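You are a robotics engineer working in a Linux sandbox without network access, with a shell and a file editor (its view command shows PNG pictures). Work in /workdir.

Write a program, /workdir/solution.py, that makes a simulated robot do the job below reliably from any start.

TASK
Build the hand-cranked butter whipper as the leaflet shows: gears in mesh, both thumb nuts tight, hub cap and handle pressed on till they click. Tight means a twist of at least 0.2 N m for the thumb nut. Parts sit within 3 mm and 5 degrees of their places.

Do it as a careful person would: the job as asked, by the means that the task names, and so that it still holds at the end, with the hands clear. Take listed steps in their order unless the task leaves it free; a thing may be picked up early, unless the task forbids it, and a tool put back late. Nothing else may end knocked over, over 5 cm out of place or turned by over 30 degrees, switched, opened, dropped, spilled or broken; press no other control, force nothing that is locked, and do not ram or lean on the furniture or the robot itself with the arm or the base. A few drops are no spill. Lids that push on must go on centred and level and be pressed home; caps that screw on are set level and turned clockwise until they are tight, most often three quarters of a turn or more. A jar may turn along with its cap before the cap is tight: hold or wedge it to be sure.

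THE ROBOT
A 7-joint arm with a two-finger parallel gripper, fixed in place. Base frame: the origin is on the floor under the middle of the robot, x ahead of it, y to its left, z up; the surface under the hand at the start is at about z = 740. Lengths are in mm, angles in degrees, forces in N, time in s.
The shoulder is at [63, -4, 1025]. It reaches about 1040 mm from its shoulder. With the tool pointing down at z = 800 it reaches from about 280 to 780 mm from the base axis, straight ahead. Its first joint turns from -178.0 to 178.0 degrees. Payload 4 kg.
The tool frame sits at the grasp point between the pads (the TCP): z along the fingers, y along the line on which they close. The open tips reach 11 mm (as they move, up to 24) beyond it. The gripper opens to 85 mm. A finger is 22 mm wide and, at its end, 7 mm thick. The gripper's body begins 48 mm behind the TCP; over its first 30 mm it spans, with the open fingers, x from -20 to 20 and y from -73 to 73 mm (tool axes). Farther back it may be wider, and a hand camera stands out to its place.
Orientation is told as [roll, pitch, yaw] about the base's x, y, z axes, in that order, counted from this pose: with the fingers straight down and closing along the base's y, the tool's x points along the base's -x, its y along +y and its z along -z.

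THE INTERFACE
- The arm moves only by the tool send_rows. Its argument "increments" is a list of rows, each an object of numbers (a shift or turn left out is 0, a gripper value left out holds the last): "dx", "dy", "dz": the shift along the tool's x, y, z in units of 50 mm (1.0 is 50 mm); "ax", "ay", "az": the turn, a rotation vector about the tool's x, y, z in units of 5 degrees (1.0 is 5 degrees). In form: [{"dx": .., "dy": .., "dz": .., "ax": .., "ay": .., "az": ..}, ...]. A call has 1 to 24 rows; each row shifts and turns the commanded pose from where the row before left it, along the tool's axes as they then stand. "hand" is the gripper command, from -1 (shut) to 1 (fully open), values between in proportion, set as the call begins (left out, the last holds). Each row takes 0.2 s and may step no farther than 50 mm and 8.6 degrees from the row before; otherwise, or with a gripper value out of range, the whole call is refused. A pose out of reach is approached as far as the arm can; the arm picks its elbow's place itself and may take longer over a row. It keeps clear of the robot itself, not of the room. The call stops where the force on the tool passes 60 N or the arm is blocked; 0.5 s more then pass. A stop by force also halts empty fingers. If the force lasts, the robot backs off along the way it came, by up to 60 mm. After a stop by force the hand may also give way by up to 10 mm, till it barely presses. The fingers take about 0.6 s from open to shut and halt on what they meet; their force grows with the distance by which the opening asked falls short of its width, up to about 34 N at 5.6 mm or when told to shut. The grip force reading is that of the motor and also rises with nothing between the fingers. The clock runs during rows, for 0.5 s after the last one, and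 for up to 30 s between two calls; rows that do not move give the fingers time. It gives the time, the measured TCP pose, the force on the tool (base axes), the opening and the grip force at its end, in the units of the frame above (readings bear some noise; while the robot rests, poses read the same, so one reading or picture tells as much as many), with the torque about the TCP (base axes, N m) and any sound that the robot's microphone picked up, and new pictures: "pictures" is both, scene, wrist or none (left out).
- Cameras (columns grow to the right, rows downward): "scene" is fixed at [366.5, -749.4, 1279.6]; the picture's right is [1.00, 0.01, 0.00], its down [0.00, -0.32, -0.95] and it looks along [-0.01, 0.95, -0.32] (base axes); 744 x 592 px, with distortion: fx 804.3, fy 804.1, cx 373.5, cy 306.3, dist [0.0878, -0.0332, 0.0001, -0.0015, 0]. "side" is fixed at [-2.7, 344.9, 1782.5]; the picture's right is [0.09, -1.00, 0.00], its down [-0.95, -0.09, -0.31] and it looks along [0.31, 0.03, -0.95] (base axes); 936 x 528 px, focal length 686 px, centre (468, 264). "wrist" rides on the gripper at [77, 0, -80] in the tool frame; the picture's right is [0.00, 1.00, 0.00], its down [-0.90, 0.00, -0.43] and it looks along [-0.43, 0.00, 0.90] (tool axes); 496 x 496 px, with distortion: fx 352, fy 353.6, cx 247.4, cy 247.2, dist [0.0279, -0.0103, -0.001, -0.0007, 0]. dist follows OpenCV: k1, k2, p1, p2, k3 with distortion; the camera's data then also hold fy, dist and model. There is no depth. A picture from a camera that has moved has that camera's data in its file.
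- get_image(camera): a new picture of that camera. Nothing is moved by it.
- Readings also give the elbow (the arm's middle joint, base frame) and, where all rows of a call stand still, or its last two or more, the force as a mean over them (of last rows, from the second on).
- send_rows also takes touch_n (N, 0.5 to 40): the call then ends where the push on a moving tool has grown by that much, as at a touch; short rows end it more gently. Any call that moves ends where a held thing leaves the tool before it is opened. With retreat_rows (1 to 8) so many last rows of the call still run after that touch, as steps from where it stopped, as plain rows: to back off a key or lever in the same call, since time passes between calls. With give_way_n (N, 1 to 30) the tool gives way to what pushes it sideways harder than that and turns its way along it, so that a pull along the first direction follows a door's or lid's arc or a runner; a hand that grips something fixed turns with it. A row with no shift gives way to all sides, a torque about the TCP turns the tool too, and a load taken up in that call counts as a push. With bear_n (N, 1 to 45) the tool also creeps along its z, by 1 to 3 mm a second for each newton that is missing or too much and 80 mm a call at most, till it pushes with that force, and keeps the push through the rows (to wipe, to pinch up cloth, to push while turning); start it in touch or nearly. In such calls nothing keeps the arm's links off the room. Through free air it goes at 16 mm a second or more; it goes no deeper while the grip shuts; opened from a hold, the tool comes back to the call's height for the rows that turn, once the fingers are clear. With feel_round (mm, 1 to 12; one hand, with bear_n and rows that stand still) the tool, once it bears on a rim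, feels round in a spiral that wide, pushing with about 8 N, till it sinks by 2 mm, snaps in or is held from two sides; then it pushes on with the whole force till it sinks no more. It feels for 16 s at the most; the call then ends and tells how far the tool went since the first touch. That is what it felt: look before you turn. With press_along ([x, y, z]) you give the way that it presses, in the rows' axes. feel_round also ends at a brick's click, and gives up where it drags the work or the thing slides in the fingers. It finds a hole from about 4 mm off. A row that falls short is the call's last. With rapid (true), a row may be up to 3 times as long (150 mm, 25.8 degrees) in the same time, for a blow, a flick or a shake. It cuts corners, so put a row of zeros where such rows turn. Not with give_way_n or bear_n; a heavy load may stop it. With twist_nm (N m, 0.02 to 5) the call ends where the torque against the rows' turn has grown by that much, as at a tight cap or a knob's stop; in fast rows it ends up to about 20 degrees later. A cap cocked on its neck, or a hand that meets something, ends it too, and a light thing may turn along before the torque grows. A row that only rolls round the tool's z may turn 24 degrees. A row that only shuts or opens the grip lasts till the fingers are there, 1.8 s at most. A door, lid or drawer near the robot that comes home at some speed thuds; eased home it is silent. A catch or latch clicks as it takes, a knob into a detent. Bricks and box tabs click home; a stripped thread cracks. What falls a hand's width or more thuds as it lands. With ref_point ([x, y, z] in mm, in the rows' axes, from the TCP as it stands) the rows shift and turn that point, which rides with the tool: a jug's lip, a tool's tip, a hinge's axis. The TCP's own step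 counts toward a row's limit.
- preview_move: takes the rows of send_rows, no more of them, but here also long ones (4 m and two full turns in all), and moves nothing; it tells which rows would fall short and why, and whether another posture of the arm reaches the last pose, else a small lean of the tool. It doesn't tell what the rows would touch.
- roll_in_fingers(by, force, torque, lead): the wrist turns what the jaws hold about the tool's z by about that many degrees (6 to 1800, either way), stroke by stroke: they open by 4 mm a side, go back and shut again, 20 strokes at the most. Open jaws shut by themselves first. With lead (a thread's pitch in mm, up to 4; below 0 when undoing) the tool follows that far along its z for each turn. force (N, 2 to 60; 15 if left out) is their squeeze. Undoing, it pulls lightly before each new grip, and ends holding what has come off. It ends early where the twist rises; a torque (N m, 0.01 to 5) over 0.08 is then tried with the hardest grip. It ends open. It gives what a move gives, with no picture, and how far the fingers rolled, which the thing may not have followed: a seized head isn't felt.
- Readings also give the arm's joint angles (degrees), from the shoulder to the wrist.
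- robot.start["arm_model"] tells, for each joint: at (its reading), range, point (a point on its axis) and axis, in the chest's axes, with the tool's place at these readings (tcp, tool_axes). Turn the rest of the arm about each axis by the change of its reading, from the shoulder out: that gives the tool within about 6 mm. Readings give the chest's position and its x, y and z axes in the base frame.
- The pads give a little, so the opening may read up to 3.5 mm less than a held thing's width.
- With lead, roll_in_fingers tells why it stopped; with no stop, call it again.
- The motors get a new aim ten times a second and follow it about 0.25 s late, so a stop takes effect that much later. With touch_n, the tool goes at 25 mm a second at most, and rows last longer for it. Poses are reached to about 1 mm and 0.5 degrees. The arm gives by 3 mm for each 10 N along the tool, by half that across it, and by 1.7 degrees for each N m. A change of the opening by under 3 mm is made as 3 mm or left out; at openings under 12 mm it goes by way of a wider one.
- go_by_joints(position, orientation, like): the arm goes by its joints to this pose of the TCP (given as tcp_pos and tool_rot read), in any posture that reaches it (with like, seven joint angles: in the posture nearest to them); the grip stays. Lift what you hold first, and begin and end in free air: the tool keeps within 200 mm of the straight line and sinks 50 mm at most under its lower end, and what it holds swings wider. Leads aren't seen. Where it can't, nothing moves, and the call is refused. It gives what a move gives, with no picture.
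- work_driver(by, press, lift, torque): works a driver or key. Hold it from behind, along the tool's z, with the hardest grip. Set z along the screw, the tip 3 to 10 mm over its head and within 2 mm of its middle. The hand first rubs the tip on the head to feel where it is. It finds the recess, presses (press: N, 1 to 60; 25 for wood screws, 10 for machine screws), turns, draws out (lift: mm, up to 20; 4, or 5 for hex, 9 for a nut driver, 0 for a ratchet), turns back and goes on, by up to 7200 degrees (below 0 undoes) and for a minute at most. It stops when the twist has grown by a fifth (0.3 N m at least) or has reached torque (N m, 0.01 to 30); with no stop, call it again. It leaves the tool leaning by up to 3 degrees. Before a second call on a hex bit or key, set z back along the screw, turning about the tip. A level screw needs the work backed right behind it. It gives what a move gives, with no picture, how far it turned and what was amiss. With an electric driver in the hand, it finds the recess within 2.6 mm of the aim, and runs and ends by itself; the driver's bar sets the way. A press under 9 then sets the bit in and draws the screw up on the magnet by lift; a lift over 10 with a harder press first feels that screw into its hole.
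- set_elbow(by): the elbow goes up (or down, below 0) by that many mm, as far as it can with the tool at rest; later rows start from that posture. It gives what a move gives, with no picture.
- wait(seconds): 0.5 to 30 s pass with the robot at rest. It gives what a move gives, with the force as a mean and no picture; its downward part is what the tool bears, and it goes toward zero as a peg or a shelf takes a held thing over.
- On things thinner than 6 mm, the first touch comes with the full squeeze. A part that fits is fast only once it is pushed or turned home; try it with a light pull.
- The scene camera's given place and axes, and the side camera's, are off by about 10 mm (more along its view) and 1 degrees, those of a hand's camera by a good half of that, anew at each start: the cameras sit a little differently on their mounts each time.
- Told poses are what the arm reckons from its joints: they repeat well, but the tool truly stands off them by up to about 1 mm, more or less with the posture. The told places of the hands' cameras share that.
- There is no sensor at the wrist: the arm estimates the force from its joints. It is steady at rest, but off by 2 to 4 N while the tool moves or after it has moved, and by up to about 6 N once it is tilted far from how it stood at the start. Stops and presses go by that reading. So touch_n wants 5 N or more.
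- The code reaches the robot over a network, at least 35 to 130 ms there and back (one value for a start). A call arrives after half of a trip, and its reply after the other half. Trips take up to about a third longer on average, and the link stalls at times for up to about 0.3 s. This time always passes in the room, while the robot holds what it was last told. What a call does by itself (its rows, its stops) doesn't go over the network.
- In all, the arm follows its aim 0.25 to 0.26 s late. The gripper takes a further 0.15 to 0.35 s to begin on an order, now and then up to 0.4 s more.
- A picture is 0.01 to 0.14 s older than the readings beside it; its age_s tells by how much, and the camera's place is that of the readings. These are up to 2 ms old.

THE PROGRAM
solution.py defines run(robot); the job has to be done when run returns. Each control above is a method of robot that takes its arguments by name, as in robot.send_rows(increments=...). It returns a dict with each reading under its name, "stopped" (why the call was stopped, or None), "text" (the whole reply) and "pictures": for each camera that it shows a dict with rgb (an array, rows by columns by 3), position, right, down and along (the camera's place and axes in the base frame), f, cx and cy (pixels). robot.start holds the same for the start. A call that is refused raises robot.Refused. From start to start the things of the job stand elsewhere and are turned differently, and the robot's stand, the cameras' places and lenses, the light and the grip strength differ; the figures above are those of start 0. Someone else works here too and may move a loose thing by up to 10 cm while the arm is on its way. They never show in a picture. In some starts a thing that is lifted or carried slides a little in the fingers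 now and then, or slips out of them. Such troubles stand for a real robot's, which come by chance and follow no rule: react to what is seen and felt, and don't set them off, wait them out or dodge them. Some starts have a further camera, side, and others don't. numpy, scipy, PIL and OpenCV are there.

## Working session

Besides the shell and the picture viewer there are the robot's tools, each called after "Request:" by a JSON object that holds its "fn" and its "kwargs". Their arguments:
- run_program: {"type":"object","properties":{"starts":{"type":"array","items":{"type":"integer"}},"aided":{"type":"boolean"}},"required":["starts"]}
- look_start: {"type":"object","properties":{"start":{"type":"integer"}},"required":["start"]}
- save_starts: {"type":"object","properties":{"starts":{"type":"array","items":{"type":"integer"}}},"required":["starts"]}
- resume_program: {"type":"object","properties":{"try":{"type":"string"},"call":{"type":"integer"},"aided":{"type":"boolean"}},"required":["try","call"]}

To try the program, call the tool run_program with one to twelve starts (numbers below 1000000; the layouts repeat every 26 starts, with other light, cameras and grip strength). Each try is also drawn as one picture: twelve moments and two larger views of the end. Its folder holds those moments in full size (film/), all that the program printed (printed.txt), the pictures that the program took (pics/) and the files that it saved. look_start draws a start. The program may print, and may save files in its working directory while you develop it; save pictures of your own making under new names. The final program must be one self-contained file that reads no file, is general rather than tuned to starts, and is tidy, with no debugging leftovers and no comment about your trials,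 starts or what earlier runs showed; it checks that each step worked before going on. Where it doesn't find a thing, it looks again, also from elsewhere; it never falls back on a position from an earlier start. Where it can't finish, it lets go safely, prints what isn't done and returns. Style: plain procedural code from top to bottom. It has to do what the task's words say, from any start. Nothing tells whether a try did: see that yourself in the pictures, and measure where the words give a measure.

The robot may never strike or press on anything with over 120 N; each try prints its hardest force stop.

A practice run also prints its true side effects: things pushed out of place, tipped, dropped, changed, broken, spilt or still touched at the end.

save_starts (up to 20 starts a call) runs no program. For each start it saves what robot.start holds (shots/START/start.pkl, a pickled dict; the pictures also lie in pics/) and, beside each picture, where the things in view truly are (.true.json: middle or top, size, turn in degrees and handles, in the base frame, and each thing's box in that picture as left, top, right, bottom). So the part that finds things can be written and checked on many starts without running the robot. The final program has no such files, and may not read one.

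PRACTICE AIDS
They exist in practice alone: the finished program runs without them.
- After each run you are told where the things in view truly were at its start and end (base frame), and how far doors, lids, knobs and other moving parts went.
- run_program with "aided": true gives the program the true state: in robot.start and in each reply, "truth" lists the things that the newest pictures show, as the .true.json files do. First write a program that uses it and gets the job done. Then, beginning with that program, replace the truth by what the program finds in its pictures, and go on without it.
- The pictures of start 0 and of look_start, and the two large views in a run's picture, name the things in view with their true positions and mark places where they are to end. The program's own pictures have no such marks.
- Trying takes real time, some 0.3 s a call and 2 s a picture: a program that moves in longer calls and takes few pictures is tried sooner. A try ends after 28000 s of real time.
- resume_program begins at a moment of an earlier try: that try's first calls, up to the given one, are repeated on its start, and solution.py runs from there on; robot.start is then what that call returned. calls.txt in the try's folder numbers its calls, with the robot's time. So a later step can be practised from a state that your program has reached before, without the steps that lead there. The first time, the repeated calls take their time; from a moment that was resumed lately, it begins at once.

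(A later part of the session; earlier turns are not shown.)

```bash
cd /workdir && ls && ls src dev tmp | head -150 && wc -l src/*.py
```

```text
__pycache__
dev
pics
runs
shots
solution.py
src
start0
tmp
dev:
base0.py
build.sh
collect.py
ed.py
end.py
exp1.py
exp2.py
exp_core.py
lab.py
meas.py
ov.py
plot.py
resume.sh
show.py
sift_cal.py
tt.py
util.py
wrap.py
x_drop.py
x_end.py
x_reach.py
x_survey.py
x_torque.py
x_track.py
x_tumble.py

src:
10_geometry.py
20_shapes.py
30_vision.py
40_finding.py
50_motion.py
60_planning.py
70_survey.py
80_taking.py
85_setting.py

tmp:
P0.pkl
S42.pkl
S43.pkl
S44.pkl
S45.pkl
S63.pkl
S64.pkl
S73.pkl
S74.pkl
S76.pkl
S77.pkl
S79.pkl
S90.pkl
a.jpg
a.png
a63.jpg
a76.jpg
a77.jpg
b.jpg
b.png
c.png
c1.py
c2.py
cand0.pkl
cand9.pkl
d.png
d1.py
drop_lock
drop_plans.json
e1.py
e2.py
free_035_start133.pkl
free_035_start146.pkl
free_040_start160.pkl
free_040_start161.pkl
free_040_start162.pkl
free_040_start163.pkl
g1.py
h1.py
h2.py
j1.py
l1.py
m_scene_0.jpg
m_scene_1.jpg
m_scene_2.jpg
m_side_0.jpg
m_side_1.jpg
m_wrist_0.jpg
m_wrist_1.jpg
map26.png
map27.png
map28.png
map29.png
map30.png
map31.png
map32.png
map33.png
map34.png
map35.png
map36.png
map37.png
map38.png
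map39.png
map40.png
map41.png
map42.png
map43.png
map44.png
map45.png
map50.png
map63.png
map64.png
map73.png
map74.png
map76.png
map77.png
map79.png
map90.png
mounts.pkl
n1.py
n2.py
o0.txt
o1.txt
o2.txt
p1.py
s1.py
s10.py
s11.py
s12.py
s13.py
s14.py
s2.py
s3.py
s4.py
s5.py
s6.py
s7.py
s8.py
s9.py
src_031
src_035
st.py
stat0.pkl
stat9.pkl
t1.py
t2.py
t3.py
t4.py
t5.py
t6.py
t7.py
  102 src/10_geometry.py
  229 src/20_shapes.py
  189 src/30_vision.py
  280 src/40_finding.py
  171 src/50_motion.py
  158 src/60_planning.py
   93 src/70_survey.py
  181 src/80_taking.py
  314 src/85_setting.py
 1717 total
```

```bash
cd /workdir && cat src/10_geometry.py src/20_shapes.py
```

```text
"""Builds the hand-cranked butter whipper in the order of its leaflet.

Poses are 4 x 4 matrices in mm and degrees. A part's frame lies in the middle of its underside, z up. Parts are found
by fitting the edges of their known shapes to the wrist camera's pictures, which is calibrated anew on every run.
"""
from contextlib import suppress
from types import SimpleNamespace

import cv2
import numpy as np
from numpy.linalg import inv, norm
from scipy.spatial import cKDTree
from scipy.spatial.transform import Rotation

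TABLE = 740.0
SHOULDER = np.array([60.0, 0.0, 1025.0])
UPPER_ARM, FOREARM, HAND_LENGTH = 420.8, 314.3, 310.0
DOWN = np.diag([-1.0, 1.0, -1.0, 1.0])  # the tool pointing down at yaw 0

S = SimpleNamespace()  # all that the program knows about the robot and the table


class Trouble(Exception):
    """A step did not go as planned."""


class Missing(Trouble):
    """A thing is nowhere to be seen, however long the robot looks."""


# ---------------------------------------------------------------- poses

def turn(x=0.0, y=0.0, z=0.0):
    pose = np.eye(4)
    pose[:3, :3] = cv2.Rodrigues(np.radians([x, y, z]))[0]
    return pose


def at(x=0.0, y=0.0, z=0.0, yaw=0.0):
    pose = turn(z=yaw)
    pose[:3, 3] = x, y, z
    return pose


def nudge(change):
    """The pose of three shifts and a rotation vector."""
    return at(*change[:3]) @ turn(*change[3:6])


def rotvec(pose):
    return Rotation.from_matrix(pose[:3, :3]).as_rotvec(degrees=True)


def apply(pose, points):
    return points @ pose[:3, :3].T + pose[:3, 3]


def unit(vectors):
    return vectors / np.maximum(norm(vectors, axis=-1, keepdims=True), 1e-9)


def wrap(angle, period=360.0):
    return (angle + period / 2) % period - period / 2


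def yaw_of(pose):
    return np.degrees(np.arctan2(pose[1, 0], pose[0, 0]))


def tilt_of(pose):
    return np.degrees(np.arccos(np.clip(pose[2, 2], -1, 1)))


def apart(a, b):
    return norm(a[:2, 3] - b[:2, 3])


def azimuth(pose):
    return np.degrees(np.arctan2(pose[1, 3] - SHOULDER[1], pose[0, 3] - SHOULDER[0]))


def radius(pose):
    return norm(pose[:2, 3] - SHOULDER[:2])


def polar(angle, distance, z):
    """The frame at that azimuth and distance from the shoulder, with its x pointing outwards."""
    return at(*SHOULDER[:2], z, angle) @ at(distance)


def raised(pose, height):
    return at(z=height) @ pose


def at_level(pose, other):
    """The pose, moved up or down to the other's height."""
    return raised(pose, other[2, 3] - pose[2, 3])


def spun(pose, angle, pivot):
    """The pose, turned about the vertical through the pivot's origin."""
    return at(*pivot[:3, 3], angle) @ at(*-pivot[:3, 3]) @ pose


# ---------------------------------------------------------------- shapes of the parts

def ring(radii, angles, x=0.0, y=0.0):
    return np.column_stack([x + radii * np.cos(np.radians(angles)), y + radii * np.sin(np.radians(angles))])


def circle(r, x=0.0, y=0.0):
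    return ring(r, np.arange(0, 360, 5.0), x, y)


def hexagon(flats):
    return ring(flats / np.sqrt(3), np.arange(30, 390, 60.0))


def hull(*outlines):
    return cv2.convexHull(np.vstack(outlines).astype(np.float32))[:, 0].astype(float)


def teeth(count, root, tip):
    radii = np.array([root, (root + tip) / 2, tip, tip, (root + tip) / 2, root])
    sides = np.array([-1.55, -1.3, -0.65, 0.65, 1.3, 1.55])
    return np.vstack([ring(radii, k * 360 / count + np.degrees(sides / radii)) for k in range(count)])


def lid_outline():
    ear = ring(13.0, np.arange(-90, 91, 10.0), 68)
    half = np.vstack([ear, ring(52.0, np.linspace(14.5, 165.5, 60))])
    return np.vstack([half, -half])


def along(points):
    """Points about 1 mm apart on a polyline, and its direction at each."""
    lengths = np.r_[0, np.cumsum(norm(np.diff(points, axis=0), axis=1))]
    count = max(1, round(lengths[-1]))
    where = (np.arange(count) + 0.5) * lengths[-1] / count
    spots = [np.column_stack([np.interp(where + d, lengths, c) for c in points.T]) for d in (0, -0.3, 0.3)]
    return spots[0], unit(spots[2] - spots[1])


def loop(outline, z, weight=1.0, side=1):
    """Edge rows (point, direction, way out of the solid, weight) of a level anticlockwise outline."""
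    points, ways = along(np.column_stack([np.vstack([outline, outline[:1]]), np.full(len(outline) + 1, z)]))
    outs = side * np.cross(ways, [0, 0, 1]) + [0, 0, 1]
    return np.column_stack([points, ways, outs, np.full(len(points), weight)])


def piece(edges=(), flanks=(), slabs=()):
    return SimpleNamespace(edges=list(edges), flanks=list(flanks), slabs=list(slabs))


def plate(outline, z0, z1, foot=0.4):
    return piece([loop(outline, z1)] + [loop(outline, z0, foot)] * (foot > 0), slabs=[(outline, z0, z1, 1)])


def hole(outline, z0, z1):
    return piece([loop(outline, z1, side=-1)], slabs=[(outline, z0, z1, 0)])


def socket(r, depth):
    """A round hole in the underside."""
    edges = loop(circle(r), 0, side=-1)
    edges[:, 8] = -1
    return piece([edges], slabs=[(circle(r), 0, depth, 0)])


def lathe(profile, rims, x=0.0, y=0.0):
    """A turned solid with the profile [(r, z), ...]; rims gives the weights of the profile's sharp corners."""
    points, ways = along(np.array(profile, float))
    points, ways = points[ways[:, 1] > 0.2], ways[ways[:, 1] > 0.2]
    flanks = [[x, y, z, 0, 0, 1, r, dr / dz] for (r, z), (dr, dz) in zip(points, ways)]
    edges = [loop(circle(profile[k][0], x, y), profile[k][1], weight) for k, weight in rims.items()]
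    return piece(edges, [np.array(flanks)], [(circle(r, x, y), z - 0.5, z + 0.5, 1) for r, z in points])


def wire(corners, r):
    points, ways = along(corners)
    return piece(flanks=[np.column_stack([points, ways, np.full(len(points), r), np.zeros(len(points))])])


def shape(*pieces):
    """Joins pieces into sharp edges, round flanks and a grid of solid millimetre cubes."""
    edges = np.vstack([e for p in pieces for e in p.edges])
    flanks = np.vstack([np.zeros((0, 8))] + [f for p in pieces for f in p.flanks])
    slabs = [s for p in pieces for s in p.slabs]
    corners = np.vstack([s[0] for s in slabs])
    low = np.floor(np.r_[corners.min(0), min(s[1] for s in slabs)]) - 2
    high = np.ceil(np.r_[corners.max(0), max(s[2] for s in slabs)]) + 2
    solid = np.zeros((high - low).astype(int), bool)
    for outline, z0, z1, filled in slabs:
        fine = np.zeros((solid.shape[0] * 5, solid.shape[1] * 5), np.uint8)
        cv2.fillPoly(fine, [np.int32(np.round((outline - low[:2])[:, ::-1] * 5 - 0.5))], 1)
        solid[fine[2::5, 2::5] > 0, int(z0 - low[2] + 0.5):int(z1 - low[2] + 0.5)] = filled
    skin = solid & ~(np.roll(solid, -1, 2) & np.roll(solid, 1, 2) & np.roll(solid, 1, 0) & np.roll(solid, -1, 0)
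                     & np.roll(solid, 1, 1) & np.roll(solid, -1, 1))
    wires = flanks[flanks[:, 6] < 2, :3]
    return SimpleNamespace(edges=edges, flanks=flanks, solid=solid, low=low,
                           skin=np.vstack([np.argwhere(skin) + low + 0.5, wires]))


def board(width, length, lean):
    """A sheet that stands on the x axis and leans back towards +y."""
    edges = loop(np.array([[-1, 0], [1, 0], [1, 2], [-1, 2]]) * [width / 2, length / 2], 0)
    skin = np.dstack(np.meshgrid(np.arange(-width / 2, width / 2, 3), np.arange(0, length, 3), 0.0)).reshape(-1, 3)
    slope = turn(x=90 - lean)
    edges[:, :9] = apply(slope, edges[:, :9].reshape(-1, 3)).reshape(-1, 9)
    return SimpleNamespace(edges=edges, flanks=np.zeros((0, 8)), solid=None, skin=apply(slope, skin))


POST_X = 68.0
RED_X = 23.25
BLUE_XY = (5.0, 35.6)
CRANK_LENGTH = 49.5


def post(x):
    return lathe([(7, 14), (7, 84.3), (3.9, 84.3), (3.9, 132.5), (2.9, 134)], {1: 1, 3: 0.3, 4: 0.7}, x)


def beater_loop(angle, r, top):
    corners = [[7, 0, 2.7], [r - 4, 0, 2.7], [r, 0, 6.7], [r, 0, top - 4], [r - 4, 0, top], [5, 0, top + 4.7]]
    return wire(apply(turn(z=angle), np.array(corners, float)), 1.1)


LID_PINS = (lathe([(7, 6), (7, 19), (3.9, 19), (3.9, 38), (2.3, 40)], {0: 0.3, 1: 0.5, 4: 0.5}, RED_X),
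            lathe([(3.9, 6), (3.9, 29), (2.3, 31)], {0: 0.3, 2: 0.5}, *BLUE_XY))

SHAPES = {
    'base': shape(plate(hull(*[circle(23, x, y) for x in (-64.7, 64.7) for y in (-32.8, 32.8)]), 1, 13.3),
                  plate(circle(51.2), 13, 18.7, 0), hole(circle(46.7), 14, 18.7), post(-POST_X), post(POST_X)),
    'bowl': shape(lathe([(46, 0), (46, 70)], {0: 0.3, 1: 1}), hole(circle(43.6), 3, 70),
                  lathe([(3.7, 3), (3.7, 21.5), (2.3, 23)], {2: 0.3})),
    'beater': shape(lathe([(7, 0), (7, 20), (5.1, 22), (5.1, 69.5)], {3: 0.3}), plate(hexagon(7.8), 69.5, 78, 0),
                    plate(hexagon(5.2), 78, 80, 0), *[beater_loop(a, 36, 40.2) for a in (60, 180, 300)],
                    *[beater_loop(a, 27, 29.3) for a in (0, 120, 240)]),
    'lid': shape(plate(lid_outline(), 0, 6), hole(circle(5.6), 0, 6), hole(circle(4.4, -POST_X), 0, 6),
                 hole(circle(4.4, POST_X), 0, 6), *LID_PINS),
    'pinion': shape(plate(teeth(12, 9.3, 13.7), 0, 10), hole(hexagon(8.4), 0, 10)),
    'blue gear': shape(plate(teeth(24, 21.1, 25.5), 0, 10), plate(teeth(12, 9.3, 13.7), 10, 23, 0),
                       hole(circle(4.1), 0, 23)),
    'red gear': shape(plate(teeth(28, 25.1, 29.5), 0, 10), lathe([(9, 10), (9, 35)], {1: 0.5}),
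                      plate(hexagon(13), 35, 45, 0), lathe([(3.7, 45), (3.7, 53), (2.7, 54)], {2: 0.5})),
    'sleeve': shape(lathe([(8.5, 0), (8.5, 26)], {0: 0.7, 1: 1}), hole(circle(4.3), 0, 25.3)),
    'bar': shape(plate(hull(circle(14, -POST_X), circle(14, POST_X)), 0, 6), hole(circle(9.5, RED_X), 0, 6),
                 hole(circle(4.3, -POST_X), 0, 6), hole(circle(4.3, POST_X), 0, 6)),
    'nut': shape(lathe([(8, 0), (8, 3), (13.4, 3), (13.4, 13)], {0: 0.7, 2: 0.7, 3: 1}), hole(circle(4.3), 0, 13),
                 socket(4.9, 1)),
    'crank': shape(plate(hull(circle(13), circle(9, CRANK_LENGTH)), 0, 10), hole(hexagon(13.3), 0, 10),
                   lathe([(3.9, 10), (3.9, 24.5), (2.7, 26)], {0: 0.3, 2: 0.5}, CRANK_LENGTH)),
    'cap': shape(lathe([(10, 0), (10, 10.7), (8.5, 12.3), (5, 13)], {0: 0.7, 1: 1}), socket(3.7, 8)),
    'handle': shape(lathe([(8.9, 0), (8.9, 7.7), (13, 16.3), (13, 29.3), (9, 33.5), (5.5, 35)],
                          {0: 1, 2: 0.3, 3: 0.3})),
    'leaflet': board(402, 308, 31),
    # From afar a gear's teeth blur into a circle.
    'pinion blur': shape(plate(circle(12), 0, 10), hole(circle(4.4), 0, 10)),
    'blue gear blur': shape(plate(circle(24), 0, 10), plate(circle(11.5), 10, 23, 0), hole(circle(4.1), 0, 23)),
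    'red gear blur': shape(plate(circle(28), 0, 10), lathe([(9, 10), (9, 35)], {1: 0.5})),
    # A detail tells apart the turns at which a part's outline is the same.
    'pinion detail': shape(hole(hexagon(8.4), 9, 10)),
    'red gear detail': shape(plate(hexagon(13), 35, 45, 0.7)),
    'lid detail': shape(*LID_PINS),
    'bar detail': shape(hole(circle(9.5, RED_X), 5, 6)),
    # A foot shows only where the part stands on its head.
    'nut foot': shape(socket(8, 1)),
    'cap foot': shape(socket(3.7, 1)),
}

# The bounds of each material's tone (brightness, redness, yellowness) against the table's.
STEEL = (-0.9, -0.08, -0.15), (0.7, 0.16, 0.33)
BRASS = (-1.3, -0.12, 0.17), (0.7, 0.55, 2.2)
BLACK = (-2.2, -0.12, -0.2), (-0.35, 0.17, 0.22)
CREAM = (-0.25, -0.05, 0.08), (0.8, 0.2, 0.55)
BLUE = (-1.4, -0.55, -1.1), (0.1, -0.03, -0.2)
RED = (-1.3, 0.5, 0.25), (0.2, 1.5, 1.2)
WOOD = (-0.9, 0.22, 0.3), (0.1, 0.52, 0.85)
PAPER = (-0.25, -0.05, 0.0), (0.7, 0.12, 0.2)

ON_REST = at(z=12)
ON_SIDE = at(z=13) @ turn(y=90) @ at(z=-17.5)  # the handle's stance

# The tilts and rolls at which a part that has fallen can come to rest.
TUMBLES = {
    'beater': [(113, 8), (113, -8)],
    'lid': [(152, 126), (161, 194), (142, 316)],
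    'pinion': [(90, 0)],
    'blue gear': [(90, 0), (134, 0), (180, 0)],
    'red gear': [(121, 0)],
    'sleeve': [(90, 0)],
    'nut': [(90, 0), (180, 0)],
    'crank': [(90, 86), (90, -86), (158, 126), (158, -126)],
    'cap': [(90, 0), (180, 0)],
}


def resting(name, turned):
    """The stance of a part that is so turned: its lowest point at z = 0, its middle over the origin."""
    skin = apply(turned, SHAPES[name].skin)
    return at(*-skin[:, :2].mean(0), 0.5 - skin[:, 2].min()) @ turned


def tumbled_stances(name):
    return [resting(name, turn(y=tilt) @ turn(z=roll)) for tilt, roll in TUMBLES.get(name, ())]


def kind(tones, least, period, stances=(at(),), turns=(0,), teeth=0):
    """How a thing looks.

    least: the share of its edges that must show from afar. period: the turn after which it looks the same (0 if
    round). stances: the ways in which it may lie. turns: those after which it looks much the same.
    """
    return SimpleNamespace(tones=np.array(tones), least=least, period=period, stances=stances, turns=turns, teeth=teeth)


KINDS = {
    'bowl': kind(STEEL, 0.31, 0),
    'beater': kind(STEEL, 0.36, 120, turns=(0, 60)),
    'lid': kind(CREAM, 0.5, 360, (at(), ON_REST)),
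    'pinion': kind(BRASS, 0.38, 60, turns=np.arange(0, 30, 7.5), teeth=12),
    'blue gear': kind(BLUE, 0.33, 30, turns=np.arange(0, 30, 3.75), teeth=24),
    'red gear': kind(RED, 0.33, 180, turns=np.arange(0, 12, 3.2), teeth=28),
    'sleeve': kind(BLACK, 0.57, 0),
    'bar': kind(STEEL, 0.58, 360, (at(), ON_REST)),
    'nut': kind(BRASS, 0.58, 0),
    'crank': kind(STEEL, 0.42, 360, (at(-22),)),
    'cap': kind(BLACK, 0.54, 0),
    'handle': kind(WOOD, 0.45, 0, (at(), ON_SIDE)),
    'leaflet': kind(PAPER, 0.33, 360, (at(z=2),)),
}
```

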